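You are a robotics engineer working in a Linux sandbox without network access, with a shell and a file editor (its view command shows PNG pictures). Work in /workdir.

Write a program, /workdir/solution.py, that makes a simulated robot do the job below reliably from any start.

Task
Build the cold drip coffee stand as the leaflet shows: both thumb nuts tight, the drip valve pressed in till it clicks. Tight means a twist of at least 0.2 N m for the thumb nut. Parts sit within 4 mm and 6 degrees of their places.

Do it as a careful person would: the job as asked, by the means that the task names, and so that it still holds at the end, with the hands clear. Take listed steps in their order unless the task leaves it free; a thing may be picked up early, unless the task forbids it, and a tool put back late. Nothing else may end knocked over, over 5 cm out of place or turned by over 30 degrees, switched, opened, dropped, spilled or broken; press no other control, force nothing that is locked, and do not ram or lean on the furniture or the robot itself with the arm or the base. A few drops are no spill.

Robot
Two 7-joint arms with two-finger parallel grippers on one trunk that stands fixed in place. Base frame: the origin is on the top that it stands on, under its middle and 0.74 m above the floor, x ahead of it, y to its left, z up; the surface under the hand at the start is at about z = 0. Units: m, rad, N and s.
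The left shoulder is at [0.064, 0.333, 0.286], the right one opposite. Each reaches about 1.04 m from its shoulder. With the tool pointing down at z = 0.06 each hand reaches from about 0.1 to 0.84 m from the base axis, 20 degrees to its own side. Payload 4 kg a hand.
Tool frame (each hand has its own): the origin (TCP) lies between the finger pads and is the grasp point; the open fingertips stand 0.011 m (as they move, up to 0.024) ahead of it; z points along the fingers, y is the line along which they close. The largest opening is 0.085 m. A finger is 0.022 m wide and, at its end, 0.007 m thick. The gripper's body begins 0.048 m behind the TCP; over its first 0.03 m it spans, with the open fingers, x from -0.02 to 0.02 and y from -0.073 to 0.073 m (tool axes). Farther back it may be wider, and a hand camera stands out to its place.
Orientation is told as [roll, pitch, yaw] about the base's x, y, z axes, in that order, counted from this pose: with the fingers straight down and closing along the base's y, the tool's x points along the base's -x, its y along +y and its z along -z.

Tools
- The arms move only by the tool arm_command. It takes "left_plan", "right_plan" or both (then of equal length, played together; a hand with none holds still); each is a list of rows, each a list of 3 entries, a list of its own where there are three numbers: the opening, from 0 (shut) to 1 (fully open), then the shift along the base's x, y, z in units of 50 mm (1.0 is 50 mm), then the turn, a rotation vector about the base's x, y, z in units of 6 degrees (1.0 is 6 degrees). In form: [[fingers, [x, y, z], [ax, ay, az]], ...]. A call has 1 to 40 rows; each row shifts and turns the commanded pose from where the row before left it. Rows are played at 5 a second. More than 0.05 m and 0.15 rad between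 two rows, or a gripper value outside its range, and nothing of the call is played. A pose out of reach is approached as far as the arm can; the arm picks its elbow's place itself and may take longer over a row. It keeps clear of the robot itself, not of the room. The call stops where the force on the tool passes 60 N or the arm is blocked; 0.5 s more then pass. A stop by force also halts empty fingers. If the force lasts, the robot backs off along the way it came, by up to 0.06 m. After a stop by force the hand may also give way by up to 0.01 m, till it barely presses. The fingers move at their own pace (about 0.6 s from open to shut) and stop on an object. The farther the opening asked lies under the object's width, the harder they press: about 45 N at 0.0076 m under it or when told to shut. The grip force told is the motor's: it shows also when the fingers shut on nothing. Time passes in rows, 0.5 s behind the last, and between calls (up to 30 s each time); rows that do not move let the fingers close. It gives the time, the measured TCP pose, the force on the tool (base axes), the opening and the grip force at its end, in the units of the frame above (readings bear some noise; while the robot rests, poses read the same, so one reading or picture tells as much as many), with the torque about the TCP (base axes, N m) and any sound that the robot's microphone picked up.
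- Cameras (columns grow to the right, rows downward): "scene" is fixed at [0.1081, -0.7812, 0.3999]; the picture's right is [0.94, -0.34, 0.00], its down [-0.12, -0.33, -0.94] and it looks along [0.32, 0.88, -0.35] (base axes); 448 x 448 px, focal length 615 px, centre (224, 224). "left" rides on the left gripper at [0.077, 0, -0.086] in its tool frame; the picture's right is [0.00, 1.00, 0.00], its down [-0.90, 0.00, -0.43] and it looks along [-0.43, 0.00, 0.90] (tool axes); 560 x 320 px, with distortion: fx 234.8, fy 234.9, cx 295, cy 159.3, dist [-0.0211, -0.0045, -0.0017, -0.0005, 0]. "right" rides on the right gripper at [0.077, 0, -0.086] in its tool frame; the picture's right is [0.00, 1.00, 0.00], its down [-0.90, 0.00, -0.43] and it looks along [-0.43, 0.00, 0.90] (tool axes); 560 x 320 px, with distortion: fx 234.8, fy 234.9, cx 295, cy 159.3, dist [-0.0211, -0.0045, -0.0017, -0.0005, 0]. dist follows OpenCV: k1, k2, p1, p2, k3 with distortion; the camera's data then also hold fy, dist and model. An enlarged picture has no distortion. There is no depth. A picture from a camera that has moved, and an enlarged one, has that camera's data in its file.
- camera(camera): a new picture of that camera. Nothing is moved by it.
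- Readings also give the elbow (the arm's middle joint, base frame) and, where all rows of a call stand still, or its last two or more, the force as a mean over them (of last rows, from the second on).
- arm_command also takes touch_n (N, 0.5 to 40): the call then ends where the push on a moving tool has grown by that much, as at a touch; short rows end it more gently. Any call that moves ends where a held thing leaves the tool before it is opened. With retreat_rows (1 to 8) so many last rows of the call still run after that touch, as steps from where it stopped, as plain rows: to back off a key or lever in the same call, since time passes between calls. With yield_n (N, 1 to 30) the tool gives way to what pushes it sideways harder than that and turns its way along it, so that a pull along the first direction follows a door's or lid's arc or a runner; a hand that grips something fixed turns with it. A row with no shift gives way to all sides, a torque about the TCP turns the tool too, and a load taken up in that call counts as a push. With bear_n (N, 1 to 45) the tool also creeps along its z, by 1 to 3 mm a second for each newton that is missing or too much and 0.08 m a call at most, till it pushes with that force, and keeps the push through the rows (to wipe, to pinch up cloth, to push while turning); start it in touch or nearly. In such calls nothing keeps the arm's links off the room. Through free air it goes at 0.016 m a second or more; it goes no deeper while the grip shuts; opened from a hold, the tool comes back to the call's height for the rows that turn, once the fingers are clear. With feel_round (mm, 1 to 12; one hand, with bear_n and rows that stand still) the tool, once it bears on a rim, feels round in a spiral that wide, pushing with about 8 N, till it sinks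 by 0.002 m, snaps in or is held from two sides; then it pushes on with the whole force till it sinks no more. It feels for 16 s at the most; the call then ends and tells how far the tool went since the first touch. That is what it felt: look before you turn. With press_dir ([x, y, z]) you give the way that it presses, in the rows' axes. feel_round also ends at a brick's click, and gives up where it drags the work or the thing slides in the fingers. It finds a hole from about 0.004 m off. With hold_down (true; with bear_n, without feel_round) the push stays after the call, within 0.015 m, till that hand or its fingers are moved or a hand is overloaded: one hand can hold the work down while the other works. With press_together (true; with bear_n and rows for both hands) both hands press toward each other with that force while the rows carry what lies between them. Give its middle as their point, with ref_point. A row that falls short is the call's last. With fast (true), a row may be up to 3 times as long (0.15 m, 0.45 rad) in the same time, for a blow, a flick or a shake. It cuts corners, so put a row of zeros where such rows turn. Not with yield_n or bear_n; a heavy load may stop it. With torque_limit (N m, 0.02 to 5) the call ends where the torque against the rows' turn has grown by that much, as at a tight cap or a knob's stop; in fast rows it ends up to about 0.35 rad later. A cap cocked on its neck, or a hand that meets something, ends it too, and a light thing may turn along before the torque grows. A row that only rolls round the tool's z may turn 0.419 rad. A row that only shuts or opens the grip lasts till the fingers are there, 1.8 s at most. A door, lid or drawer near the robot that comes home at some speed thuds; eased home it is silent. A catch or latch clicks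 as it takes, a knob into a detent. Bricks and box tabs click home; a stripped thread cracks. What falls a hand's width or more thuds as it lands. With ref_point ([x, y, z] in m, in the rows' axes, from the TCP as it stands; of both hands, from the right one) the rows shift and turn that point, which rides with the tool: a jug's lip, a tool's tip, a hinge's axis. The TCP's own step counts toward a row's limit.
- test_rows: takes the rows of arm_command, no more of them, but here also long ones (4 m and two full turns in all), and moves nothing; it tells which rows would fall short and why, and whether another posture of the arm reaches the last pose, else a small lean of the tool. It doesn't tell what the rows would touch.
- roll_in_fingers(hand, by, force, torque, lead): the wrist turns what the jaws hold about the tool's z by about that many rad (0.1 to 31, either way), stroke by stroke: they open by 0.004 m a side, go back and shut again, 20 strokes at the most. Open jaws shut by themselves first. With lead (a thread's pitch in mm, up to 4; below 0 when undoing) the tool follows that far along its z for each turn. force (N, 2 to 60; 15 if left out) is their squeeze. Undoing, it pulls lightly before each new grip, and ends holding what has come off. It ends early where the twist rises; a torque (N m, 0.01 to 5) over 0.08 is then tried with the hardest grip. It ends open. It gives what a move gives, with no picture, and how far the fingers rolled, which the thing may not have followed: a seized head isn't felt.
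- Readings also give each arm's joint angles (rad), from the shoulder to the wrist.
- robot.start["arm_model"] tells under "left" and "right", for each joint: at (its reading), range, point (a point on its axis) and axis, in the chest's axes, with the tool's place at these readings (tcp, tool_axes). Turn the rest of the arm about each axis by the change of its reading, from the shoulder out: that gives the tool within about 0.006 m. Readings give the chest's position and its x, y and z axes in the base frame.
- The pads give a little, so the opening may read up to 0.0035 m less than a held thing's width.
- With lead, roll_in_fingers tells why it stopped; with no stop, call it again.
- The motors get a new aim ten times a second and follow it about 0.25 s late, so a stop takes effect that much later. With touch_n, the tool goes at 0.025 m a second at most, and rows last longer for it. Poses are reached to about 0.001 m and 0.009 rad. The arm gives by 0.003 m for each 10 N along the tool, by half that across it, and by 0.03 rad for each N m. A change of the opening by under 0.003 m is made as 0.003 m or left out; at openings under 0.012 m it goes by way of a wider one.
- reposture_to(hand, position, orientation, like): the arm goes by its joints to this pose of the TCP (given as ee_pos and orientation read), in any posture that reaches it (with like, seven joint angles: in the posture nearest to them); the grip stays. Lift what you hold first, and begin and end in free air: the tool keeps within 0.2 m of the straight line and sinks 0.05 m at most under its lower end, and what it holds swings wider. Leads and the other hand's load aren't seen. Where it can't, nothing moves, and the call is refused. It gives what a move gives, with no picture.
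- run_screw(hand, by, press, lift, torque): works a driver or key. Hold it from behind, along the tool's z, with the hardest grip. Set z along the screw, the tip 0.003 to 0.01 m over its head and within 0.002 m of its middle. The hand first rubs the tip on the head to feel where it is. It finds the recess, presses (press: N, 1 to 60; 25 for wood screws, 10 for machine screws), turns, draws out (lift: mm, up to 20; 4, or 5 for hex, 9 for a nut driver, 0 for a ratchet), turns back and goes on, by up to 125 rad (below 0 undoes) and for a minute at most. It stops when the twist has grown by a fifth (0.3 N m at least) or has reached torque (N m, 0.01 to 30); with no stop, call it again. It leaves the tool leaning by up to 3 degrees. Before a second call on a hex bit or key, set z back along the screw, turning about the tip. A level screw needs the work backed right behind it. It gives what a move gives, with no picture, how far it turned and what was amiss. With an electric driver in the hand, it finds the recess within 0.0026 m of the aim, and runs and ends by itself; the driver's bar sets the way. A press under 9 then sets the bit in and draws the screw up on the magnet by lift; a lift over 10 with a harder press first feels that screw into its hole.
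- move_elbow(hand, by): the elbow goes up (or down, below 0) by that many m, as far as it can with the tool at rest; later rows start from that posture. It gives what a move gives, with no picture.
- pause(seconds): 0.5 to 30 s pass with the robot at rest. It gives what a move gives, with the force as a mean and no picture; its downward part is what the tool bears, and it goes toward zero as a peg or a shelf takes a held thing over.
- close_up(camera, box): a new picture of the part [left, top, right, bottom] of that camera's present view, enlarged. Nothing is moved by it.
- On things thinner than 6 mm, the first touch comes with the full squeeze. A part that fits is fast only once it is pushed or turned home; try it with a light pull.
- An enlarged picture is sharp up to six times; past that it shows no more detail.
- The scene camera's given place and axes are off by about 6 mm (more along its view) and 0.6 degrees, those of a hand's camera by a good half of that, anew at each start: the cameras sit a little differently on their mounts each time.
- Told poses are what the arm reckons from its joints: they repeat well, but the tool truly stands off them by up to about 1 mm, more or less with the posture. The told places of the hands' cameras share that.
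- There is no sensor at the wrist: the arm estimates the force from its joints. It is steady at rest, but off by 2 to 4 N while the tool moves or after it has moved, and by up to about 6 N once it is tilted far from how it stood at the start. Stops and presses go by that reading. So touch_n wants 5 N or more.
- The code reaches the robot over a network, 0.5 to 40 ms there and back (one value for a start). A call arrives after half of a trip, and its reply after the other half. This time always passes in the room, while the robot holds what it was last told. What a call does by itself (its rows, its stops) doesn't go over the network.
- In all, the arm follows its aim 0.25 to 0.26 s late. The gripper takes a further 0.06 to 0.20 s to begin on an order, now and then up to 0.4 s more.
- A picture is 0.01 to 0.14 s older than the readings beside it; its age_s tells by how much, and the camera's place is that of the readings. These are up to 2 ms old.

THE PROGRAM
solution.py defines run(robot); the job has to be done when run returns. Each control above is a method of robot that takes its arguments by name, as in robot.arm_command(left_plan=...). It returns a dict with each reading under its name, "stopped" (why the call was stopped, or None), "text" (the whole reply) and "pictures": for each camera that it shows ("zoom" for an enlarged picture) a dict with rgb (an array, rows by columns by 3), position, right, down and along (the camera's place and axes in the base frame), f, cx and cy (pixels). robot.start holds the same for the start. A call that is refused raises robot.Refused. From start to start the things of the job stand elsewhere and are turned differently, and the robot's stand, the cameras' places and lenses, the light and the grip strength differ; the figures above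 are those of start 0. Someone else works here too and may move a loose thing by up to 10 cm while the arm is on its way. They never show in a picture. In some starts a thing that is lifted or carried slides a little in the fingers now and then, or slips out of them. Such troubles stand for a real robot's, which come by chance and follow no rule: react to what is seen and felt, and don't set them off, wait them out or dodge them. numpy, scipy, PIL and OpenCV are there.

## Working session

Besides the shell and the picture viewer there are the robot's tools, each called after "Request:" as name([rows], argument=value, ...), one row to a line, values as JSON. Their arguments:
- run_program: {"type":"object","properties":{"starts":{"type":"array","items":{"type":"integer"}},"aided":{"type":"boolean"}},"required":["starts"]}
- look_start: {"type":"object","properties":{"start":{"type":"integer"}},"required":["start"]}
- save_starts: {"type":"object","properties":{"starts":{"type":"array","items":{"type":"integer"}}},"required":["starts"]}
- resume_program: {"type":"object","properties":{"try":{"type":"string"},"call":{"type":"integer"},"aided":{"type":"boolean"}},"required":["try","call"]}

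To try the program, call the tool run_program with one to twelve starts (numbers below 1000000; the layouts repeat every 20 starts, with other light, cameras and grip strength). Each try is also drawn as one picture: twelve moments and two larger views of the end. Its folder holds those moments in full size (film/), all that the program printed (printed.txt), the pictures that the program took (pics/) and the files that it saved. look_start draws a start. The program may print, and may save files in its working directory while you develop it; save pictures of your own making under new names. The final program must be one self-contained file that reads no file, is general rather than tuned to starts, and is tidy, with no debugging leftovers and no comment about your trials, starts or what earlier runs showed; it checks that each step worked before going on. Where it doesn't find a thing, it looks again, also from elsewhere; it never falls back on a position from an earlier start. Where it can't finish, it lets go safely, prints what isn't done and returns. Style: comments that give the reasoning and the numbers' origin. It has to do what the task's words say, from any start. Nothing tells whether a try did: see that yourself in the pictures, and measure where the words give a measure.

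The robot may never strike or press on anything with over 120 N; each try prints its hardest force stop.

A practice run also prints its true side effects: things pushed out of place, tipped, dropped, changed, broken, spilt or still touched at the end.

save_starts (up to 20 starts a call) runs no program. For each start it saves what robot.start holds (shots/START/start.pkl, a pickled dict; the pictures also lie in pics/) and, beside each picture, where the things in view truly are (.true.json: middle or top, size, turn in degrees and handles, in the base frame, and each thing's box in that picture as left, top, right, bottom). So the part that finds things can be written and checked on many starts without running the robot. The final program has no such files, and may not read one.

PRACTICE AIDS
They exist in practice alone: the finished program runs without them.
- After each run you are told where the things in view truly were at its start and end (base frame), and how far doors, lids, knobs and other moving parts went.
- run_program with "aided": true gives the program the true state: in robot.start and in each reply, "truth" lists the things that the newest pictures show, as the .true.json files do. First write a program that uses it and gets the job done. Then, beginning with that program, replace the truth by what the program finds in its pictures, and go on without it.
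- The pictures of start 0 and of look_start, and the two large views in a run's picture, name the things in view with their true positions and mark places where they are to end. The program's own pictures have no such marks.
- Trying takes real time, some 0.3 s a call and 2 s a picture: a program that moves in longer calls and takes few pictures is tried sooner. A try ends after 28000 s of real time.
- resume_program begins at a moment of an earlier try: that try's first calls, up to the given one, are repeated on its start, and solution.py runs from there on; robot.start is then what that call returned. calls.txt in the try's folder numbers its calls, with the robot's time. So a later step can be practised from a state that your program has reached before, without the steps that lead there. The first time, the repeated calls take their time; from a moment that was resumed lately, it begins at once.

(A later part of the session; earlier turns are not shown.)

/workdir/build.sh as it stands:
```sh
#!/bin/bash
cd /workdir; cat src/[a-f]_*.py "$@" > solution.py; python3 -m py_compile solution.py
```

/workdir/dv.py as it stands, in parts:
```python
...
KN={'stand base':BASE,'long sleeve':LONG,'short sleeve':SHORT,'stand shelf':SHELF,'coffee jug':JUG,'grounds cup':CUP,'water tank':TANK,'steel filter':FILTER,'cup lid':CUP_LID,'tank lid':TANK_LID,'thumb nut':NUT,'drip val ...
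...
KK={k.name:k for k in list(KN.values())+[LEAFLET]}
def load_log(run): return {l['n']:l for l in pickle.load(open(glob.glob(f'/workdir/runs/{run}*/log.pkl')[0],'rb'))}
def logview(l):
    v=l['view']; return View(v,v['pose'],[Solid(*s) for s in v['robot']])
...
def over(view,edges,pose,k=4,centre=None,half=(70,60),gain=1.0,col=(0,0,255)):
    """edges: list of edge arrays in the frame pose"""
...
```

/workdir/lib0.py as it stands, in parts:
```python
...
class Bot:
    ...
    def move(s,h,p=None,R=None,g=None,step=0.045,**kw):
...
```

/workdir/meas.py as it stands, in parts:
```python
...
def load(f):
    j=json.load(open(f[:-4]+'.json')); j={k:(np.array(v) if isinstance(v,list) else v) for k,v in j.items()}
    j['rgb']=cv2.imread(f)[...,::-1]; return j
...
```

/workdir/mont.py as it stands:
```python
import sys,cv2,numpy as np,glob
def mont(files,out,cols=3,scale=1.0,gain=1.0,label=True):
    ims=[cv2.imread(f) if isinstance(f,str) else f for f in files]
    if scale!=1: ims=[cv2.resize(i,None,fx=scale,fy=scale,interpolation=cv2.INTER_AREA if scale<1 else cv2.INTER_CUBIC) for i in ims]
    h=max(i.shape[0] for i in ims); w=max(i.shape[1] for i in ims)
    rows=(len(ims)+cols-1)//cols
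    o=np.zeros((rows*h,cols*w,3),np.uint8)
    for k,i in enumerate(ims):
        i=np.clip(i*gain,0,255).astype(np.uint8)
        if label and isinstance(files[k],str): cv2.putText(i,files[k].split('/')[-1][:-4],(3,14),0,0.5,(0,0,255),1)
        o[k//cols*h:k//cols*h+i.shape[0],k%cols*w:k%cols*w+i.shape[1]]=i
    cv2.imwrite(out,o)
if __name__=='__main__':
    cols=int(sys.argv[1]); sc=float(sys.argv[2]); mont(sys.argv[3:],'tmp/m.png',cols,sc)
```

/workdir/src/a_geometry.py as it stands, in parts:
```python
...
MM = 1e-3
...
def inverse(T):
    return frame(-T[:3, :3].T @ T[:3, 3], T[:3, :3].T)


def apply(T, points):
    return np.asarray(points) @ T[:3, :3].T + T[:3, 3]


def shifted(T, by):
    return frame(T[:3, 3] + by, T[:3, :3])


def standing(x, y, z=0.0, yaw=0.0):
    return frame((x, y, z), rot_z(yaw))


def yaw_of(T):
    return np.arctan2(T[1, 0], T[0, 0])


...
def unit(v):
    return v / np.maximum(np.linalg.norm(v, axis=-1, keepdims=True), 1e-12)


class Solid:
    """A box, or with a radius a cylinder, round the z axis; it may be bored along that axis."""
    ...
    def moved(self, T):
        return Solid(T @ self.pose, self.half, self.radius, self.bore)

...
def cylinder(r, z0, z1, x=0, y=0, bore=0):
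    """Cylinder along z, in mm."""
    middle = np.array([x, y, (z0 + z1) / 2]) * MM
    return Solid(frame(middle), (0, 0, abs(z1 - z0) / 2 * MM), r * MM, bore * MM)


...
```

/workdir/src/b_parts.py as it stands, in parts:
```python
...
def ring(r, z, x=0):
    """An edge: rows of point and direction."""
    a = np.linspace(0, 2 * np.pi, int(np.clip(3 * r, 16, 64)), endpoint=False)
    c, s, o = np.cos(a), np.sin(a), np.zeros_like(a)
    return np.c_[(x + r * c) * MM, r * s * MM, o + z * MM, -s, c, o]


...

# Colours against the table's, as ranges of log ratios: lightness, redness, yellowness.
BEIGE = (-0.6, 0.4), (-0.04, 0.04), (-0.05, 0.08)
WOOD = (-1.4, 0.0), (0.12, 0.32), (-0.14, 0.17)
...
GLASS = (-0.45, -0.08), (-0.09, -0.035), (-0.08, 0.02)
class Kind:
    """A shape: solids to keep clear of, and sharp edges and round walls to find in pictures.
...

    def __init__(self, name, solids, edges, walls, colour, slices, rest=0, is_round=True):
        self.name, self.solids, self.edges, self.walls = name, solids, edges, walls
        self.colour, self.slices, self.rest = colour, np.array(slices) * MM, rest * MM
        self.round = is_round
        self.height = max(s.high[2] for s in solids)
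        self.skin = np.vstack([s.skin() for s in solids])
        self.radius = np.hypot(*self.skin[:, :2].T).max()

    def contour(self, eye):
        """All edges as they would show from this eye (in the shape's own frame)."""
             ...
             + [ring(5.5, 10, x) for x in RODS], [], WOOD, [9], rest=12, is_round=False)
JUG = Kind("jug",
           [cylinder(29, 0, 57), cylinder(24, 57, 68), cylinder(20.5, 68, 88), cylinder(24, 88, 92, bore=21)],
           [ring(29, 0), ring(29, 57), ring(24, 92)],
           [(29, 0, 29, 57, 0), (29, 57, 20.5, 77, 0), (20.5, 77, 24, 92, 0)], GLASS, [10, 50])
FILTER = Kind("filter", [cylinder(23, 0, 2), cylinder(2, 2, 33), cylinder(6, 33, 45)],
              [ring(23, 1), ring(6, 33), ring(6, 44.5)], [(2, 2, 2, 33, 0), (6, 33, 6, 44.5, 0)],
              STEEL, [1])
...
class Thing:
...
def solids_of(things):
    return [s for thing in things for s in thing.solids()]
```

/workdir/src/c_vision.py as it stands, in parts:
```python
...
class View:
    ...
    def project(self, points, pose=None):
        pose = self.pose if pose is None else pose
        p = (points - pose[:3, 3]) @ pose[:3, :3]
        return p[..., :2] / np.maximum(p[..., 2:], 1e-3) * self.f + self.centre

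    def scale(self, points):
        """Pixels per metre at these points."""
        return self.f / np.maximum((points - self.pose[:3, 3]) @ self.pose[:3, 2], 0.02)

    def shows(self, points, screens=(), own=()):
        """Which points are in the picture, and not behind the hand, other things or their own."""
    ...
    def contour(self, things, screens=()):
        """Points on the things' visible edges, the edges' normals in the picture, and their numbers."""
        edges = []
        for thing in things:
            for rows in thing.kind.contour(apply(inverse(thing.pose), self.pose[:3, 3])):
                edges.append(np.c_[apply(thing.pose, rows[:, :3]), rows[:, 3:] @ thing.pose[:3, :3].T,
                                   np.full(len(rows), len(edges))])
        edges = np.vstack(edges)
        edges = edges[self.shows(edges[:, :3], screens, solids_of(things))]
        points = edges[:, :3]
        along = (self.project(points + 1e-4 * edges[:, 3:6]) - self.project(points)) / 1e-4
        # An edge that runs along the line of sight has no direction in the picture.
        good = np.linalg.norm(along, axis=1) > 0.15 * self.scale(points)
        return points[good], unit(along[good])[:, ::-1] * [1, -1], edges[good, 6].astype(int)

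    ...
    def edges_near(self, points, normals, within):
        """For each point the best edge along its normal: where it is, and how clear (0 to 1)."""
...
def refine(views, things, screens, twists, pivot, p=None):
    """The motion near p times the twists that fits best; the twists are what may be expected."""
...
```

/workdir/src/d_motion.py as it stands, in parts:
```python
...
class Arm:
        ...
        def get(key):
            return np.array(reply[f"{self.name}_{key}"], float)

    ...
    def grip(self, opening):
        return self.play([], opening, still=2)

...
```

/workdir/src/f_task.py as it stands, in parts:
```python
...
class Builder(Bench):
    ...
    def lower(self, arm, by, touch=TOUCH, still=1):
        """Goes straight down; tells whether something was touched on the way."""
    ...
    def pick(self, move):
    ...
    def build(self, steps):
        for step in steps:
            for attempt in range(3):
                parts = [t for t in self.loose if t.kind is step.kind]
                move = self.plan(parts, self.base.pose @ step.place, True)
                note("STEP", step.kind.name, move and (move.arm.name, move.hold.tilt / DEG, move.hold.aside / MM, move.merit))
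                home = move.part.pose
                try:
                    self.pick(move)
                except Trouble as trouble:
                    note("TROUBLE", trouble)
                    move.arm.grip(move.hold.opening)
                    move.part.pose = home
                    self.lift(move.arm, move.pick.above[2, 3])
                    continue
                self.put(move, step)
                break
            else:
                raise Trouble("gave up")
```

```bash
cd /workdir && head -32 runs/019_start24/printed.txt; python3 mont.py 3 0.48 runs/019_start24/v0{19,20,21,22,24,25,26,28,30}*.jpg; cat > tmp/tr.py <<'E'
import pickle,sys,glob,numpy as np
np.set_printoptions(precision=1,suppress=True)
L=pickle.load(open(glob.glob(f'/workdir/runs/{sys.argv[1]}*/log.pkl')[0],'rb'))
N={'jug':'coffee jug','base':'stand base','shelf':'stand shelf','filter':'steel filter'}
for l in L:
    if l['n']<int(sys.argv[2]) or (len(sys.argv)>3 and l['n']>int(sys.argv[3])): continue
    n,P=l['things'][-1 if l['tag']=='shot' else 0]; Q=l.get('moved',np.eye(4))@P
    t=[x for x in l['truth']['last'] or [] if x['name']==N.get(n,n)]
    t=min(t,key=lambda x:np.linalg.norm(np.array(x['centre'])-P[:3,3])) if t else None
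    print(l['n'],l['tag'],n,P[:3,3]*1e3,Q[:3,3]*1e3,t and (t['centre'][:2],t['foot_top_z'][0],t['tilt']))
E
python3 tmp/tr.py 019 19
```

```text
cal [(array([-1.8 , -1.17, -0.17]), array([-3.34, -0.16, -1.29])), (array([1.62, 2.47, 4.43]), array([-3.26, -2.56,  1.77]))] [303.03  50.62] 128.11567559058207
== state 0 at call 43
STEP long sleeve ('left', 45.0, 0.0, 1.0)
  #1 locate long sleeve: sup 0.89 n 110 shift [0.54 0.52 0.  ] turn [0. 0. 0.]
  lower 48.15 False [  0.02  -0.09 -47.72] [0.4 1.4 0. ]
  #2 locate long sleeve: sup 0.90 n 120 shift [ 0.34 -0.08  0.  ] turn [0. 0. 0.]
  at grip [ 0.13 -0.1   0.48]
  grip 18.90 [0.6 1.1 0.6]
  #3 in_hand long sleeve: sup 0.92 n 85 shift [ 0.17  0.17 -0.14] turn [-0.   -0.14 -0.  ]
  #4 in_hand long sleeve: sup 0.93 n 86 shift [ 0.05  0.04 -0.09] turn [ 0.   -0.03  0.  ]
  #5 locate base: sup 0.75 n 116 shift [0.24 0.14 0.  ] turn [0.   0.   0.08]
  #6 locate base: sup 0.81 n 54 shift [ 0.14 -0.05  0.  ] turn [0. 0. 0.]
  lower 255.27 True [   0.59    0.61 -246.95] [-2.4 -0.4  1.8]
  seat 0.08 [1.19 0.69]
  #8 in_hand long sleeve: sup 0.89 n 86 shift [-0.28  0.09  0.01] turn [ 0.    0.09 -0.  ]
  #9 locate long sleeve: sup 0.00 n 0 shift [0. 0. 0.] turn [0. 0. 0.]
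== state 1 at call 64
STEP long sleeve ('left', 45.0, 0.0, 1.0)
  #10 locate long sleeve: sup 0.90 n 108 shift [-0.03 -0.61  0.  ] turn [0. 0. 0.]
  lower 48.15 False [  0.17   0.78 -48.82] [-2.4 -2.1  0.9]
  #11 locate long sleeve: sup 0.93 n 113 shift [ 0.34 -0.19  0.  ] turn [0. 0. 0.]
  at grip [-0.16 -0.29 -0.79]
  grip 17.90 [-2.3 -2.   1.2]
  #12 in_hand long sleeve: sup 0.93 n 78 shift [ 0.12 -0.43 -0.18] turn [0.   0.01 0.  ]
  #13 in_hand long sleeve: sup 0.93 n 78 shift [-0.03 -0.06 -0.01] turn [ 0.    0.03 -0.  ]
  #14 locate base: sup 0.71 n 56 shift [-0.19 -0.12  0.  ] turn [ 0.    0.   -0.02]
  #15 locate base: sup 0.81 n 54 shift [0.   0.04 0.  ] turn [0. 0. 0.]
  lower 253.82 True [   0.63   -0.06 -247.19] [-4.6  0.7  2.7]
  seat -0.18 [ 0.82 -0.5 ]
  #17 in_hand long sleeve: sup 0.87 n 78 shift [-0.3   0.13 -0.03] turn [ 0.    0.14 -0.  ]
  #18 locate long sleeve: sup 0.00 n 0 shift [0. 0. 0.] turn [0. 0. 0.]
== state 2 at call 84
19 locate jug [ 445.8 -213.4    0. ] [ 447.  -213.6    0. ] ([0.446, -0.214], 0.0, 0)
20 locate jug [ 447.  -213.6    0. ] [ 452.8 -210.8    0. ] ([0.446, -0.214], 0.0, 0)
21 locate jug [ 445.8 -213.4    0. ] [ 444.7 -223.6    0. ] ([0.444, -0.224], 0.0, 0)
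22 locate jug [ 444.7 -223.6    0. ] [ 446.5 -222.9    0. ] ([0.444, -0.224], 0.0, 0)
23 locate jug [ 445.8 -213.4    0. ] [ 444.5 -224.     0. ] ([0.443, -0.225], 0.0, 0)
24 locate jug [ 444.5 -224.     0. ] [ 449.9 -224.7    0. ] ([0.443, -0.225], 0.0, 0)
25 in_hand jug [ 449.6 -222.9  110.5] [ 458.1 -221.1  106.6] ([0.443, -0.224], 0.111, 0)
26 in_hand jug [313.9  60.5 284.3] [307.2  54.7 287.4] ([0.302, 0.05], 0.288, 0)
27 locate base [303.2  50.8   0. ] [303.3  50.8   0. ] ([0.303, 0.05], 0.0, 0)
28 locate base [303.3  50.8   0. ] [303.5  51.1   0. ] ([0.303, 0.05], 0.0, 0)
29 shot jug [303.5  51.5  27.1] [303.5  51.5  27.1] ([0.299, 0.048], 0.026, 1)
30 in_hand jug [303.4  51.4  22.4] [299.4  48.   24.2] ([0.299, 0.048], 0.021, 1)
```

View /workdir/tmp/m.png

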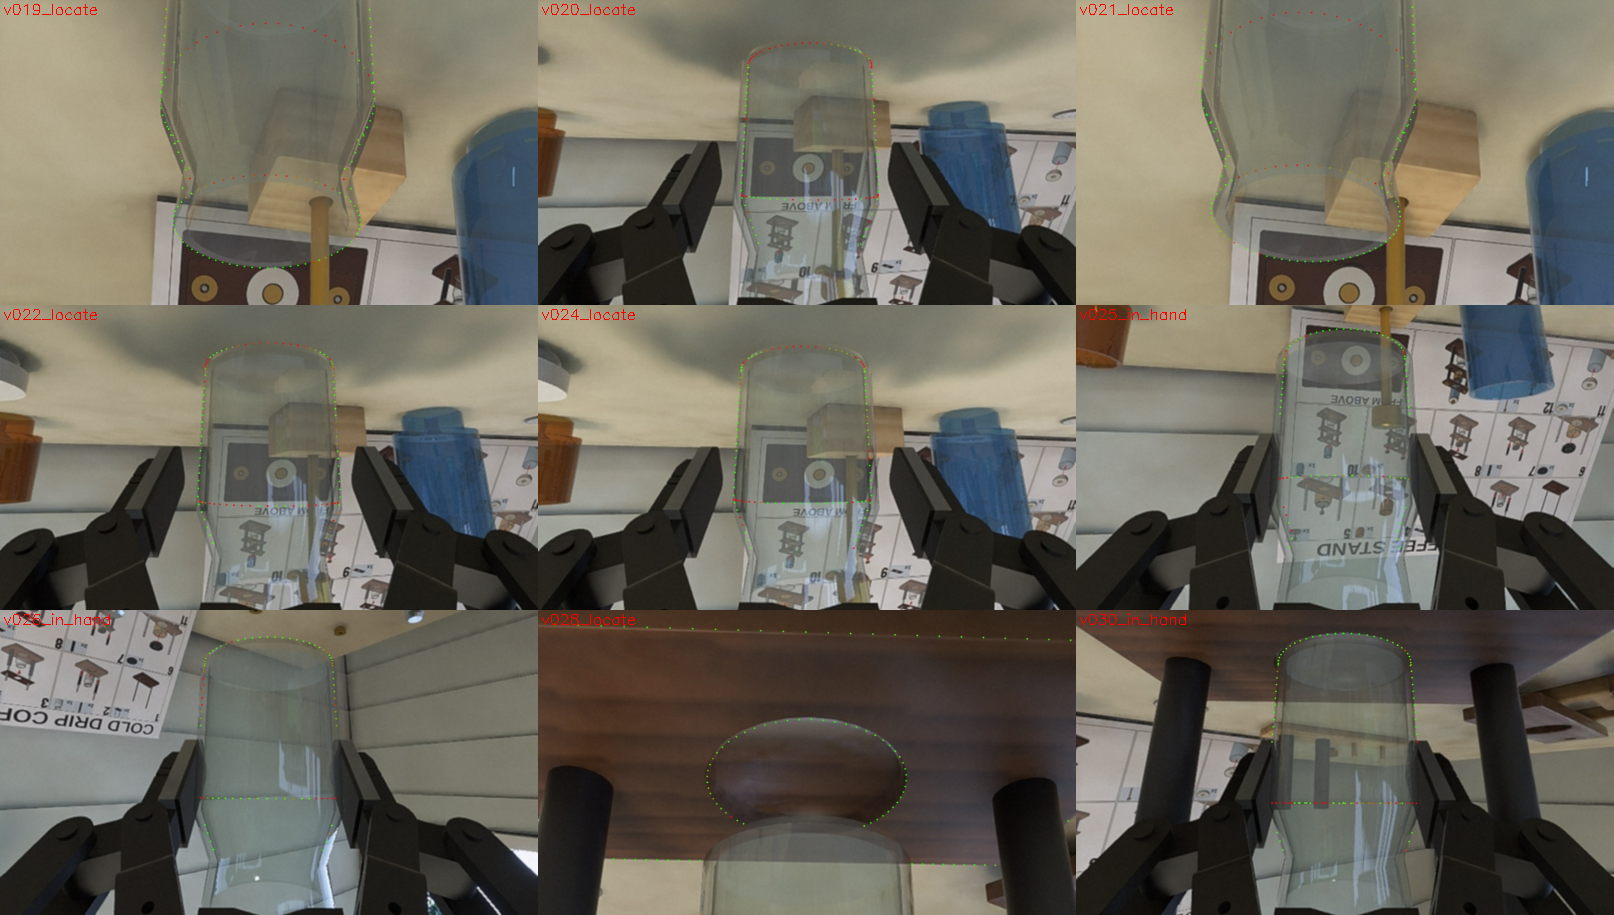

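```bash
cd /workdir && sed -n 84,100p runs/019_start24/calls.txt; cat > solution.py <<'E'
import numpy as np
def run(robot):
    def show(r):
        p=robot.camera(camera='left')
        print(r['clock'],r['left_ee_pos'],r['left_gripper_width'],r['left_finger_force'],r['left_wrist_force'],r['stopped'],[(t['centre'],t['tilt']) for t in p['truth'] if 'jug' in t['name']])
    show(robot.start)
    for i in range(8):
        show(robot.arm_command(left_plan=[[0,[0,0,0.2],[0,0,0]]]))
E
```

```text
84 192.7 s close_up
85 196.9 s arm_command
86 197.0 s close_up
87 197.8 s arm_command
88 203.2 s arm_command
89 203.2 s close_up
90 205.1 s arm_command
91 206.8 s arm_command
92 208.6 s arm_command
93 209.5 s arm_command
94 211.8 s arm_command
95 211.8 s close_up
96 212.7 s arm_command
97 218.0 s arm_command
98 218.1 s close_up
99 219.8 s arm_command
100 221.2 s arm_command
```

Request:
resume_program(try="019_start24", call=90, aided=true)

```text
start 24: the program ran to its end; ended at 212 s after 17 calls; force stops 0; side effects: none; picture: runs/020_start24/film.png
truly, at the start (base frame, m): stand base middle [0.303, 0.05, 0.132], turned 128.0 degrees; long sleeve middle [0.501, 0.295, 0.07], turned -82.0 degrees; short sleeve middle [0.516, 0.196, 0.053], turned -82.0 degrees; stand shelf middle [0.2, 0.274, 0.017], turned -88.0 degrees; long sleeve middle [0.508, 0.245, 0.07], turned -82.0 degrees; short sleeve middle [0.523, 0.146, 0.053], turned -82.0 degrees; stand shelf middle [0.29, 0.277, 0.017], turned -88.0 degrees; coffee jug middle [0.446, -0.214, 0.046], turned -177.0 degrees; grounds cup middle [0.588, -0.418, 0.034], turned -112.0 degrees; water tank middle [0.509, -0.089, 0.051], turned 88.0 degrees; steel filter middle [0.503, 0.024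, 0.023], turned 47.0 degrees; cup lid middle [0.246, -0.284, 0.008], turned -118.0 degrees; tank lid middle [0.441, -0.35, 0.008], turned 135.0 degrees; thumb nut middle [0.573, 0.498, 0.007], turned 93.0 degrees; thumb nut middle [0.622, 0.291, 0.007], turned -69.0 degrees; drip valve middle [0.529, -0.175, 0.066], turned -94.0 degrees
truly, at the end (base frame, m): stand base middle [0.303, 0.05, 0.132], turned 128.0 degrees; long sleeve middle [0.26, 0.106, 0.082], turned 39.0 degrees; short sleeve middle [0.516, 0.196, 0.053], turned -82.0 degrees; stand shelf middle [0.2, 0.274, 0.017], turned -88.0 degrees; short sleeve middle [0.523, 0.146, 0.053], turned -82.0 degrees; stand shelf middle [0.29, 0.277, 0.017], turned -88.0 degrees; coffee jug middle [0.449, -0.213, 0.046], turned 172.0 degrees; grounds cup middle [0.588, -0.418, 0.034], turned -112.0 degrees; water tank middle [0.509, -0.089, 0.051], turned 88.0 degrees; steel filter middle [0.503, 0.024, 0.023], turned 47.0 degrees; cup lid middle [0.246, -0.284, 0.008], turned -118.0 degrees; tank lid middle [0.441, -0.35, 0.008], turned 135.0 degrees; thumb nut middle [0.622, 0.291, 0.007], turned -69.0 degrees; drip valve middle [0.529, -0.175, 0.066], turned -94.0 degrees; valve holder middle [0.528, -0.174, 0.016], turned -94.0 degrees; leaflet middle [0.688, -0.042, 0.133], turned -92.0 degrees
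205.1 [0.4393, -0.2152, 0.0522] 0.0576 37.4 [-0.3, -3.1, 0.7] None [([0.446, -0.214, 0.046], 0)]
205.9 [0.4392, -0.2144, 0.0615] 0.0576 37.8 [-1.3, -1.5, 0.1] None [([0.446, -0.214, 0.055], 0)]
206.6 [0.4396, -0.2142, 0.0721] 0.0576 37.6 [-3.1, -2.5, -1.4] None [([0.447, -0.213, 0.066], 0)]
207.4 [0.4393, -0.215, 0.0822] 0.0576 37.9 [-1.4, -0.4, -1.1] None [([0.447, -0.214, 0.076], 0)]
208.2 [0.4395, -0.2143, 0.0913] 0.0576 37.0 [-1.2, 0.0, -1.0] None [([0.447, -0.213, 0.085], 0)]
208.9 [0.4392, -0.2144, 0.102] 0.0476 0.0 [-2.4, 1.6, -1.4] None [([0.448, -0.213, 0.046], 0)]
210.2 [0.4394, -0.2154, 0.1119] 0.0468 36.7 [-1.9, -0.2, -0.7] None [([0.448, -0.214, 0.056], 0)]
211.2 [0.4393, -0.2149, 0.1215] 0.0123 2.3 [-2.0, 0.7, -0.5] stopped in row 1 (left hand): the held thing left the tool; the commanded pose is now the measured one [([0.449, -0.213, 0.046], 0)]
212.0 [0.4392, -0.2147, 0.1312] 0.0 21.5 [-2.1, 0.4, 0.3] None [([0.449, -0.213, 0.046], 0)]
```

```bash
cd /workdir && cat > tmp/t1.py <<'E'
exec(open('/workdir/dv.py').read())
L=load_log('019'); ims=[]
def prof(pts): return [(a[0],a[1],b[0],b[1],0) for a,b in zip(pts,pts[1:])]
e=[ring(28.5,0),ring(24,92),ring(26,4)]
w=prof([(29,1),(29,57),(20.5,77),(24,92)])+prof([(26.3,4),(26.3,56),(18,77),(21.3,92)])
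K=Kind('r',[cylinder(1,1,2)],e,w,WOOD,[1])
for n,p,half in ((21,(444.3,-223.7,0),(150,150)),(26,None,(110,150))):
    v=logview(L[n]); B=standing(*np.array(p or (302.3,50.3,288))*MM)
    f=refine([v],[Thing(K,B)],[],np.eye(6)[:3]*0.5*MM,B[:3,3]); print(f.support,f.moved[:3,3]/MM)
    im=over(v,K.contour(apply(inverse(B),v.pose[:3,3])),f.moved@B,3,None,half)
    ims.append(im)
mont(ims,'tmp/m.png',2)
E
python3 tmp/t1.py
```

```text
0.508433244859267 [ 0.701  0.225 -0.172]
0.39396978303335034 [0.296 0.444 0.464]
```

View /workdir/tmp/m.png

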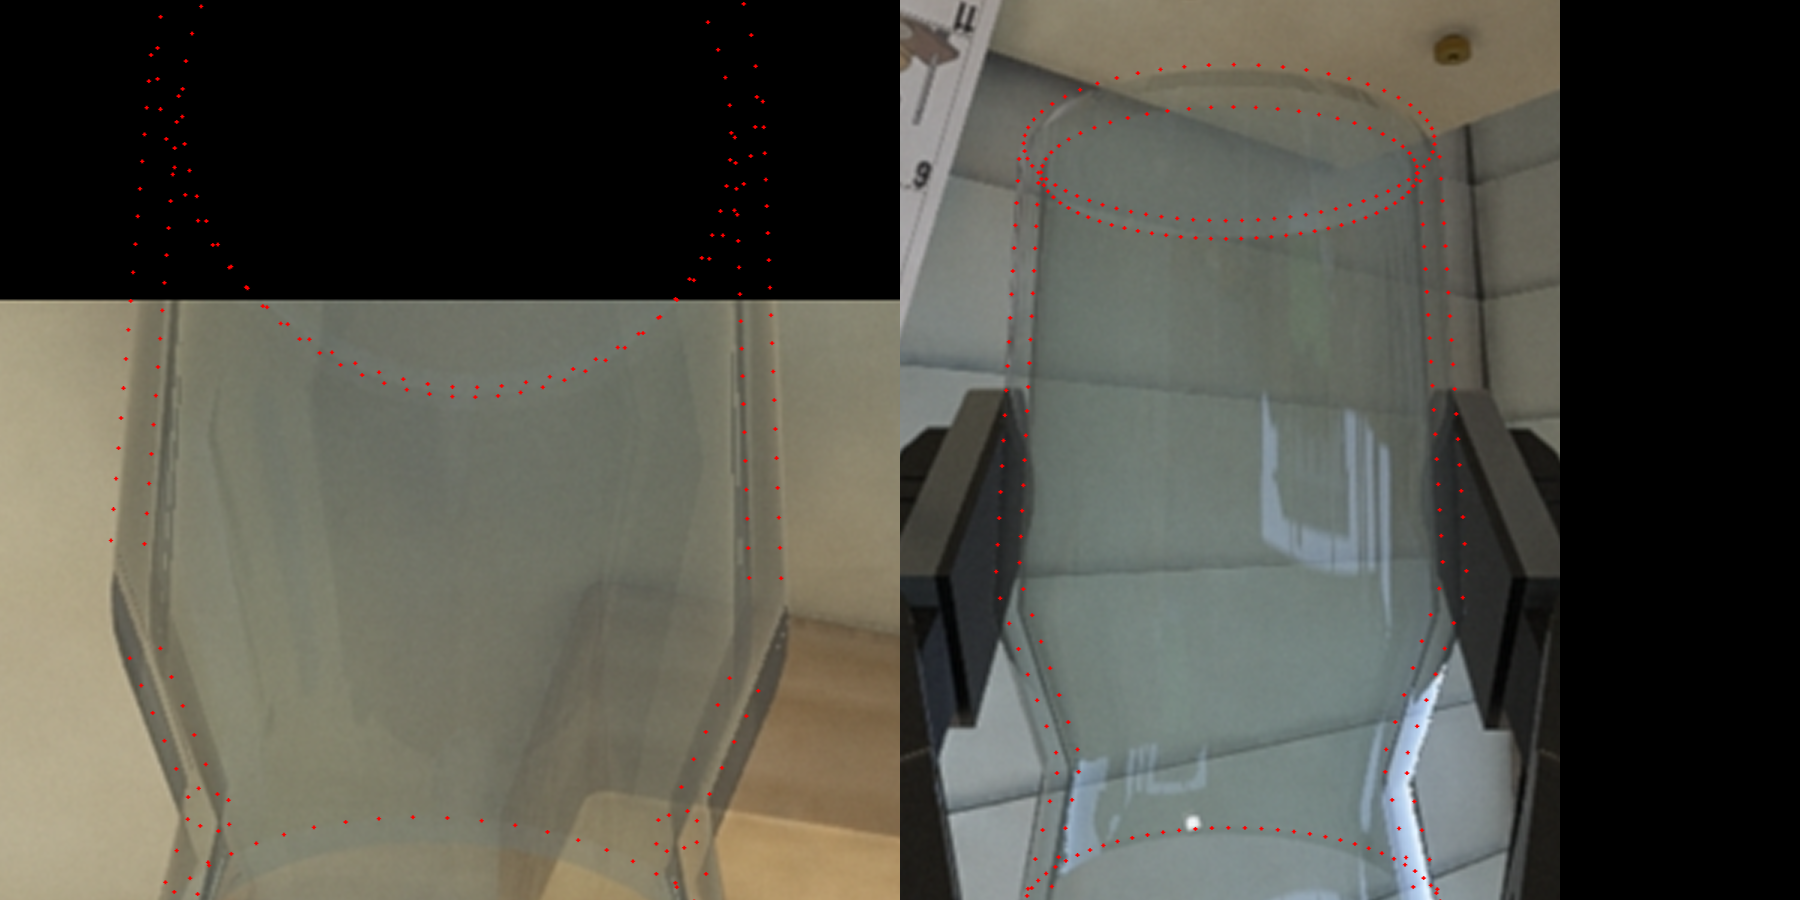

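```bash
cd /workdir && cat >> dv.py <<'E'

def measure(make,q0,prior,obs,pose_sd=(0.4,0.4,0.4),rounds=3,within=1.0,solids=None):
    """make(q)->(edges,walls); obs: list of (view,pose,screens)"""
    q=np.array(q0,float); n=len(q); poses=[o[1] for o in obs]
    def K(q):
        k=Kind.__new__(Kind); k.edges,k.walls=make(q); k.solids=solids or []; k.see_through=not solids; return k
    def pts(q,v,P):
        rows=K(q).contour(apply(inverse(P),v.pose[:3,3])); return rows
    off=np.zeros((len(obs),3))
    for it in range(rounds):
        A=[];b=[];sup=[]
        for i,(v,P0,scr) in enumerate(obs):
            P=shifted(P0,off[i]*MM); rows=pts(q,v,P); eid=np.concatenate([[k]*len(r) for k,r in enumerate(rows)]); R=np.vstack(rows)
            X=apply(P,R[:,:3]); T=R[:,3:]@P[:3,:3].T
            al=(v.project(X+1e-4*T)-v.project(X))/1e-4
            ok=v.shows(X,scr,[s.moved(P) for s in solids or []])&(np.linalg.norm(al,axis=1)>0.15*v.scale(X))
            nr=unit(al)[:,::-1]*[1,-1]
            if ok.sum()<5: continue
            f,c=v.edges_near(X[ok],nr[ok],within*MM*(1 if it<rounds-1 else 0.6)); uv=v.project(X[ok])
            r=((uv-f)*nr[ok]).sum(1); J=np.zeros((ok.sum(),n+3*len(obs)))
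            for k in range(n):
                d=np.zeros(n); d[k]=1e-4; R2=np.vstack(pts(q+d,v,P))
                if len(R2)==len(R): J[:,k]=((v.project(apply(P,R2[ok,:3]))-uv)*nr[ok]).sum(1)/1e-4
            for k in range(3): J[:,n+3*i+k]=((v.project(X[ok]+np.eye(3)[k]*1e-6)-uv)*nr[ok]).sum(1)/1e-3
            w=c/np.hypot(0.4,0.2*MM*v.scale(X[ok])); w=w*np.sqrt(np.minimum(1,6/np.bincount(eid[ok])[eid[ok]])/(1+(w*r/1.5)**2))
            A.append(J*w[:,None]); b.append(r*w); sup.append(np.c_[eid[ok],c])
        A=np.vstack(A); b=np.concatenate(b); sd=np.r_[prior,np.tile(pose_sd,len(obs))]; x0=np.r_[q-q0,off.ravel()]
        C=np.linalg.inv(A.T@A+np.diag(1/sd**2)); dx=-C@(A.T@b+x0/sd**2); q=q+dx[:n]; off+=dx[n:].reshape(-1,3)
    s=np.vstack(sup)
    print('q',q,'\nerr',np.sqrt(np.diag(C))[:n],'\nclear per edge',np.array([s[s[:,0]==k,1].mean() if (s[:,0]==k).any() else 0 for k in range(int(s[:,0].max())+1)]),'\noff mean',off.mean(0),'sd',off.std(0))
    return q,[shifted(o[1],d*MM) for o,d in zip(obs,off)]
def prof(pts): return [(a[0],a[1],b[0],b[1],0) for a,b in zip(pts,pts[1:])]
TN={v.name:k for k,v in KN.items()}
def true_obs(run,name,tags=('locate','in_hand'),maxtilt=0):
    out=[]
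    for fn in sorted(glob.glob(f'/workdir/runs/{run}*/log.pkl')):
      for l in pickle.load(open(fn,'rb')):
        if l['tag'] in tags and l['things'][0][0]==name:
            P=l['things'][0][1]; t=[x for x in l['truth']['last'] or [] if x['name']==TN[name]]
            if not t: continue
            t=min(t,key=lambda x:np.linalg.norm(np.array(x['centre'])-P[:3,3]))
            if t['tilt']>maxtilt: continue
            Q=standing(*t['centre'][:2],t['foot_top_z'][0],yaw_of(l['moved']@P))
            out.append((logview(l),Q,[Solid(*s) for s in l['screens']])); out[-1][0].n=(fn.split('/')[-2],l['n'])
    return out
E
cat > tmp/t1.py <<'E'
exec(open('/workdir/dv.py').read())
obs=true_obs('019','jug')
def make(q):
    rb,zb,ro,z1,rn,z2,rt,ri,z1i,rni,z2i,rti,zi=q
    return [ring(rb,zb),ring(rt,92),ring(rti,92),ring(ri,zi)],prof([(ro,2),(ro,z1),(rn,z2),(rt,92)])+prof([(ri,5),(ri,z1i),(rni,z2i),(rti,92)])
q,P=measure(make,[28,0.3,29,60,22,78,24.5,26,59,19.5,78,22,4],[1]*13,obs,rounds=5)
k=Kind.__new__(Kind); k.edges,k.walls=make(q)
mont([over(v,k.contour(apply(inverse(p),v.pose[:3,3])),p,2,None,(130,170)) for (v,_,_),p in zip(obs,P)][:6],'tmp/m.png',3)
E
python3 tmp/t1.py
```

```text
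q [28.026  1.28  28.719 60.18  22.104 77.597 23.927 25.802 60.251 18.729 78.356 21.277  4.4  ] 
err [0.149 0.188 0.046 0.243 0.099 0.313 0.089 0.043 0.234 0.088 0.254 0.116 0.178] 
clear per edge [0.274 0.621 0.512 0.411 0.711 0.683 0.77  0.817 0.828 0.805 0.78  0.698 0.801 0.664 0.717 0.817] 
off mean [0.035 0.334 0.057] sd [0.364 0.311 0.191]
```

View /workdir/tmp/m.png

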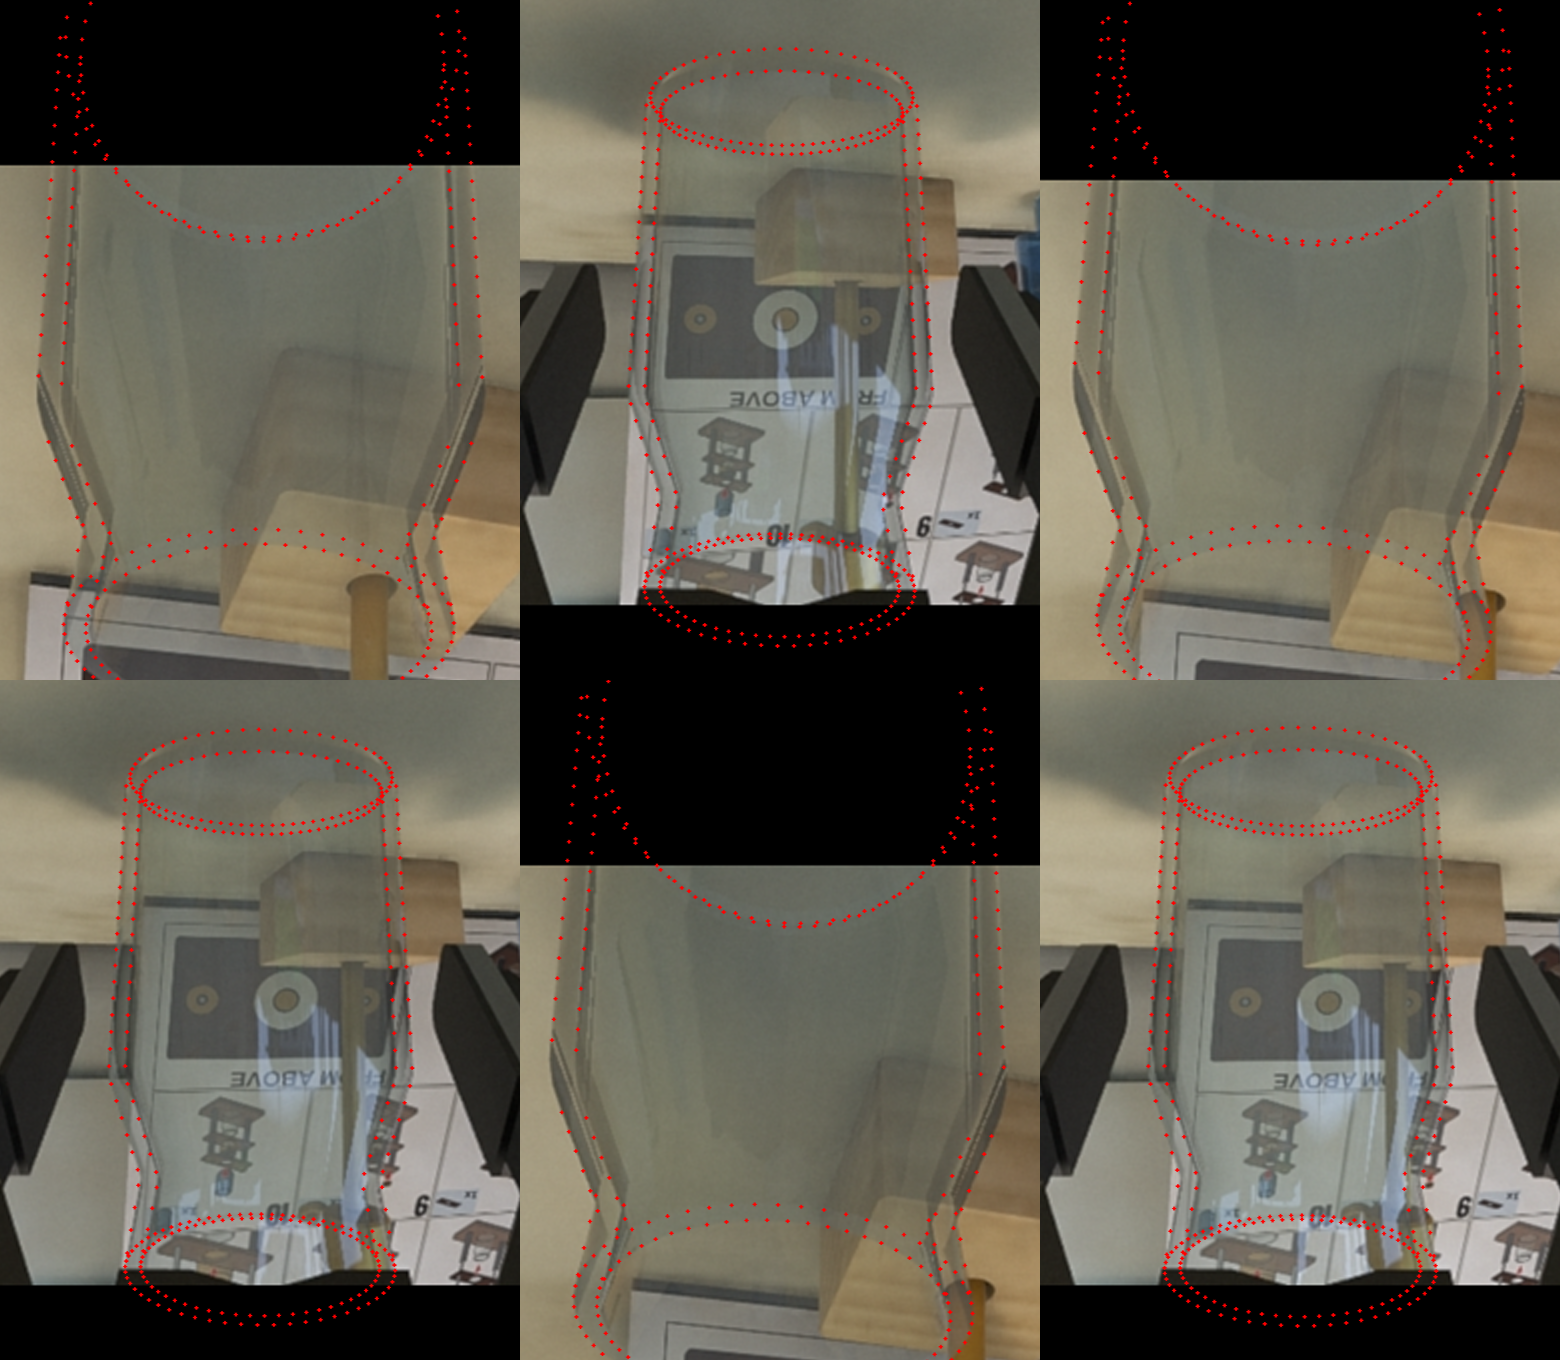

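```bash
cd /workdir && python3 - <<'E'
s=open('src/b_parts.py').read()
a=s.index('JUG = Kind("jug"'); b=s.index('FILTER = Kind(')
s=s[:a]+'''JUG = Kind("jug",
           [cylinder(29, 0, 60), cylinder(25.5, 60, 70), cylinder(22.5, 70, 86), cylinder(24, 86, 92, bore=21)],
           [ring(28, 1.3), ring(25.8, 4.4), ring(24, 92), ring(21.3, 92)],
           outline((28.8, 2), (28.8, 60), (22.1, 77.7), (24, 92))
           + outline((25.9, 5), (25.9, 60), (18.8, 78.2), (21.3, 92)), GLASS, [10, 50], clear=True)
'''+s[b:]
s=s.replace("rest=0, is_round=True):","rest=0, is_round=True, clear=False):")
s=s.replace("        self.round = is_round\n","        self.round, self.clear = is_round, clear\n")
s=s.replace('''# Colours against the table's''','''def outline(*profile):
    """The walls through these pairs of radius and height."""
    return [(*a, *b, 0) for a, b in zip(profile, profile[1:])]


# Colours against the table's''')
open('src/b_parts.py','w').write(s)
s=open('src/c_vision.py').read()
s=s.replace("screens, solids_of(things))]","screens, solids_of(t for t in things if not t.kind.clear))]")
open('src/c_vision.py','w').write(s)
s=open('src/f_task.py').read()
s=s.replace('''                    move.arm.grip(move.hold.opening)
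''','''                    if move.arm.width > 3 * MM:
                        self.lower(move.arm, move.arm.pose[2, 3] - move.pick.pose[2, 3])
                    move.arm.grip(move.hold.opening)
''')
s=s.replace("for attempt in range(3):","for attempt in range(5):")
open('src/f_task.py','w').write(s)
E
echo "('019_start24',2)" > tmp/resume.txt; ./build.sh src/dev.py
```

```text
(no output)
```

Request:
resume_program(try="019_start24", call=84, aided=true)

```text
start 24: the program ran to its end; ended at 334 s after 72 calls; force stops 0; side effects: none; picture: runs/021_start24/film.png
truly, at the start (base frame, m): stand base middle [0.303, 0.05, 0.132], turned 128.0 degrees; long sleeve middle [0.501, 0.295, 0.07], turned -82.0 degrees; short sleeve middle [0.516, 0.196, 0.053], turned -82.0 degrees; stand shelf middle [0.2, 0.274, 0.017], turned -88.0 degrees; long sleeve middle [0.508, 0.245, 0.07], turned -82.0 degrees; short sleeve middle [0.523, 0.146, 0.053], turned -82.0 degrees; stand shelf middle [0.29, 0.277, 0.017], turned -88.0 degrees; coffee jug middle [0.446, -0.214, 0.046], turned -177.0 degrees; grounds cup middle [0.588, -0.418, 0.034], turned -112.0 degrees; water tank middle [0.509, -0.089, 0.051], turned 88.0 degrees; steel filter middle [0.503, 0.024, 0.023], turned 47.0 degrees; cup lid middle [0.246, -0.284, 0.008], turned -118.0 degrees; tank lid middle [0.441, -0.35, 0.008], turned 135.0 degrees; thumb nut middle [0.573, 0.498, 0.007], turned 93.0 degrees; thumb nut middle [0.622, 0.291, 0.007], turned -69.0 degrees; drip valve middle [0.529, -0.175, 0.066], turned -94.0 degrees
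truly, at the end (base frame, m): stand base middle [0.303, 0.05, 0.132], turned 128.0 degrees; long sleeve middle [0.26, 0.106, 0.082], turned 39.0 degrees; short sleeve middle [0.516, 0.196, 0.053], turned -82.0 degrees; stand shelf middle [0.304, 0.05, 0.147], turned 128.0 degrees; long sleeve middle [0.346, -0.005, 0.082], turned -133.0 degrees; short sleeve middle [0.523, 0.146, 0.053], turned -82.0 degrees; stand shelf middle [0.29, 0.277, 0.017], turned -88.0 degrees; coffee jug middle [0.304, 0.051, 0.062], turned 115.0 degrees; grounds cup middle [0.588, -0.418, 0.034], turned -112.0 degrees; water tank middle [0.509, -0.089, 0.051], turned 88.0 degrees; steel filter middle [0.503, 0.024, 0.023], turned 47.0 degrees; cup lid middle [0.246, -0.284, 0.008], turned -118.0 degrees; tank lid middle [0.441, -0.35, 0.008], turned 135.0 degrees; thumb nut middle [0.573, 0.498, 0.007], turned 93.0 degrees; thumb nut middle [0.622, 0.291, 0.007], turned -69.0 degrees; drip valve middle [0.529, -0.175, 0.066], turned -94.0 degrees
 jug: sup 0.58 n 191 shift [-1.23 -0.06 -0.19] turn [ 0.    0.18 -0.  ]
  #7 in_hand jug: sup 0.46 n 196 shift [ 3.03  0.06 -6.77] turn [-0.   -2.11  0.  ]
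  #8 locate base: sup 0.70 n 133 shift [ 0.28 -0.18  0.  ] turn [0.   0.   0.11]
  lower 230.96 False [  -0.27   -0.27 -231.06] [-0.1 -0.1 -0.4]
  #9 locate base: sup 0.80 n 64 shift [-0.21  0.07  0.  ] turn [0. 0. 0.]
  lower 16.76 True [-0.36 -0.9  -9.93] [-2.3 -0.6  0. ]
  seat -0.94 [-0.34 -0.94]
  #11 in_hand jug: sup 0.50 n 196 shift [ 0.96  0.03 -0.95] turn [-0.   -0.14  0.  ]
  #12 locate jug: sup 0.00 n 0 shift [0. 0. 0.] turn [0. 0. 0.]
== state 3 at call 120
STEP shelf ('right', 0.0, 20.0, np.float64(0.674999999999999))
  #13 locate shelf: sup 0.77 n 224 shift [0.92 0.66 0.  ] turn [0.   0.   0.15]
  lower 127.81 False [   0.34    0.28 -128.48] [0.8 0.2 0.7]
  #14 locate shelf: sup 0.75 n 166 shift [0.19 0.08 0.  ] turn [0.   0.   0.06]
  at grip [-0.46 -0.29 -0.67]
  grip 56.00 [0.9 0.4 0.7]
  #15 in_hand shelf: sup 0.73 n 151 shift [-0.07  0.07 -2.51] turn [0.   2.37 0.02]
  #16 in_hand shelf: sup 0.72 n 152 shift [-0.32  0.04  0.13] turn [-0.   -0.06 -0.  ]
  #17 locate base: sup 0.82 n 67 shift [-0.72  0.42  0.  ] turn [ 0.    0.   -0.03]
  #18 locate base: sup 0.81 n 62 shift [-0.39 -0.06  0.  ] turn [0. 0. 0.]
  lower 134.99 True [   0.25    0.19 -128.04] [-0.3 -0.7 -0.3]
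  seat -0.78 [-0.03  0.33]
  #20 in_hand shelf: sup 0.67 n 152 shift [-0.01  0.02  0.03] turn [0.   0.22 0.  ]
  #21 locate shelf: sup 0.70 n 207 shift [ 0.53 -0.22 -0.34] turn [0. 0. 0.]
== state 4 at call 141
STEP grounds cup ('right', 0.0, 0.0, 1.0)
  TROUBLE the right arm has no clear way
  lower 245.91 True [   0.95    0.49 -157.07] [ 1.4 -1.3  1.3]
STEP grounds cup ('right', 0.0, 0.0, 1.0)
  TROUBLE the right arm has no clear way
  lower 94.81 True [ 0.35 -0.01 -6.04] [-1.1 -1.1 -0.3]
STEP grounds cup ('right', 0.0, 0.0, 1.0)
  TROUBLE the right arm has no clear way
  lower 94.41 True [ 0.55 -0.01 -6.24] [1.8 0.  0.7]
STEP grounds cup ('right', 0.0, 0.0, 1.0)
  TROUBLE the right arm has no clear way
  lower 95.01 True [ 0.25  0.09 -6.04] [ 1.9 -0.5 -0.5]
STEP grounds cup ('right', 0.0, 0.0, 1.0)
  TROUBLE the right arm has no clear way
  lower 94.71 True [ 0.75  0.49 -5.94] [-0.1 -0.7  0.6]
Traceback (most recent call last):
  File "solution.py", line 1471, in run
    b.build(STEPS[k:k+1])
    ~~~~~~~^^^^^^^^^^^^^^
  File "solution.py", line 1405, in build
    raise Trouble("gave up")
<run_path>.Trouble: gave up
```

```bash
cd /workdir && head -16 runs/021_start24/printed.txt; python3 tmp/tr.py 021 1; python3 mont.py 3 0.48 runs/021_start24/v0{06,07,13,14,15,17,18,19,21}*.jpg
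```

```text
== state 2 at call 84
STEP jug ('left', 50.0, 0.0, np.float64(0.7242824049500333))
  #1 locate jug: sup 0.59 n 255 shift [ 1.02 -0.39  0.  ] turn [0. 0. 0.]
  lower 111.30 False [   0.59    0.53 -111.25] [-0.9 -3.2  0.6]
  #2 locate jug: sup 0.48 n 222 shift [-0.83  0.09  0.  ] turn [0. 0. 0.]
  at grip [ 1.   -0.33 -1.12]
  grip 57.60 [-0.9 -3.   0.7]
  short [-0.29  0.07  0.55] stopped in row 7 (left hand): the held thing left the tool; the commanded pose is now the measured one
  TROUBLE the jug has slipped out of the fingers
  lower 110.75 True [ -0.1  -0.3 -47. ] [-1.6  1.3  0. ]
STEP jug ('left', 50.0, 0.0, np.float64(0.7242824049500333))
  #3 locate jug: sup 0.18 n 279 shift [  8.79 -11.9    0.  ] turn [0. 0. 0.]
  TROUBLE the jug is not where it was
  lower 111.65 False [   0.07   -0.58 -108.85] [-1.5  0.2  2.9]
STEP jug ('left', 50.0, 0.0, np.float64(0.7242824049500333))
  #4 locate jug: sup 0.61 n 188 shift [-15.36  -7.52   0.  ] turn [0. 0. 0.]
1 locate jug [ 445.8 -213.4    0. ] [ 446.9 -213.6    0. ] ([0.446, -0.214], 0.0, 0)
2 locate jug [ 446.9 -213.6    0. ] [ 446.  -213.6    0. ] ([0.446, -0.214], 0.0, 0)
3 locate jug [ 445.8 -213.4    0. ] [ 456.5 -223.6    0. ] ([0.434, -0.231], 0.0, 0)
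4 locate jug [ 445.8 -213.4    0. ] [ 432.  -223.4    0. ] ([0.431, -0.224], 0.0, 0)
5 locate jug [ 432.  -223.4    0. ] [ 431.4 -223.9    0. ] ([0.431, -0.224], 0.0, 0)
6 in_hand jug [ 431.  -223.8  111.4] [ 429.8 -224.1  111.2] ([0.43, -0.224], 0.111, 0)
7 in_hand jug [301.8  49.6 289.1] [304.1  51.6 282.3] ([0.304, 0.051], 0.281, 2)
8 locate base [303.2  50.8   0. ] [303.5  50.8   0. ] ([0.303, 0.05], 0.0, 0)
9 locate base [303.5  50.8   0. ] [303.3  50.7   0. ] ([0.303, 0.05], 0.0, 0)
10 shot jug [304.   50.5  26.8] [304.   50.5  26.8] ([0.305, 0.052], 0.025, 1)
11 in_hand jug [302.9  49.8  17.1] [303.7  50.4  16.1] ([0.304, 0.051], 0.016, 0)
12 locate jug [303.3  50.7  16.1] [303.3  50.7  16.1] ([0.304, 0.051], 0.016, 0)
13 locate shelf [199.5 274.4  12. ] [200.1 273.5  12. ] ([0.2, 0.274], 0.012, 0)
14 locate shelf [200.1 273.5  12. ] [200.2 273.3  12. ] ([0.2, 0.274], 0.012, 0)
15 in_hand shelf [200.1 273.8 140.7] [200.2 273.8 138.2] ([0.2, 0.274], 0.135, 3)
16 in_hand shelf [303.1  51.2 287.2] [303.2  51.  287.3] ([0.303, 0.051], 0.284, 3)
17 locate base [303.3  50.7   0. ] [303.4  49.9   0. ] ([0.303, 0.05], 0.0, 0)
18 locate base [303.4  49.9   0. ] [303.7  49.6   0. ] ([0.303, 0.05], 0.0, 0)
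19 shot shelf [304.3  50.  269. ] [304.3  50.  269. ] ([0.304, 0.05], 0.269, 0)
20 in_hand shelf [303.7  50.  141.2] [303.7  49.9 141.3] ([0.304, 0.05], 0.142, 0)
21 locate shelf [303.7  49.6 141.3] [303.5  50.2 140.9] ([0.304, 0.05], 0.142, 0)
```

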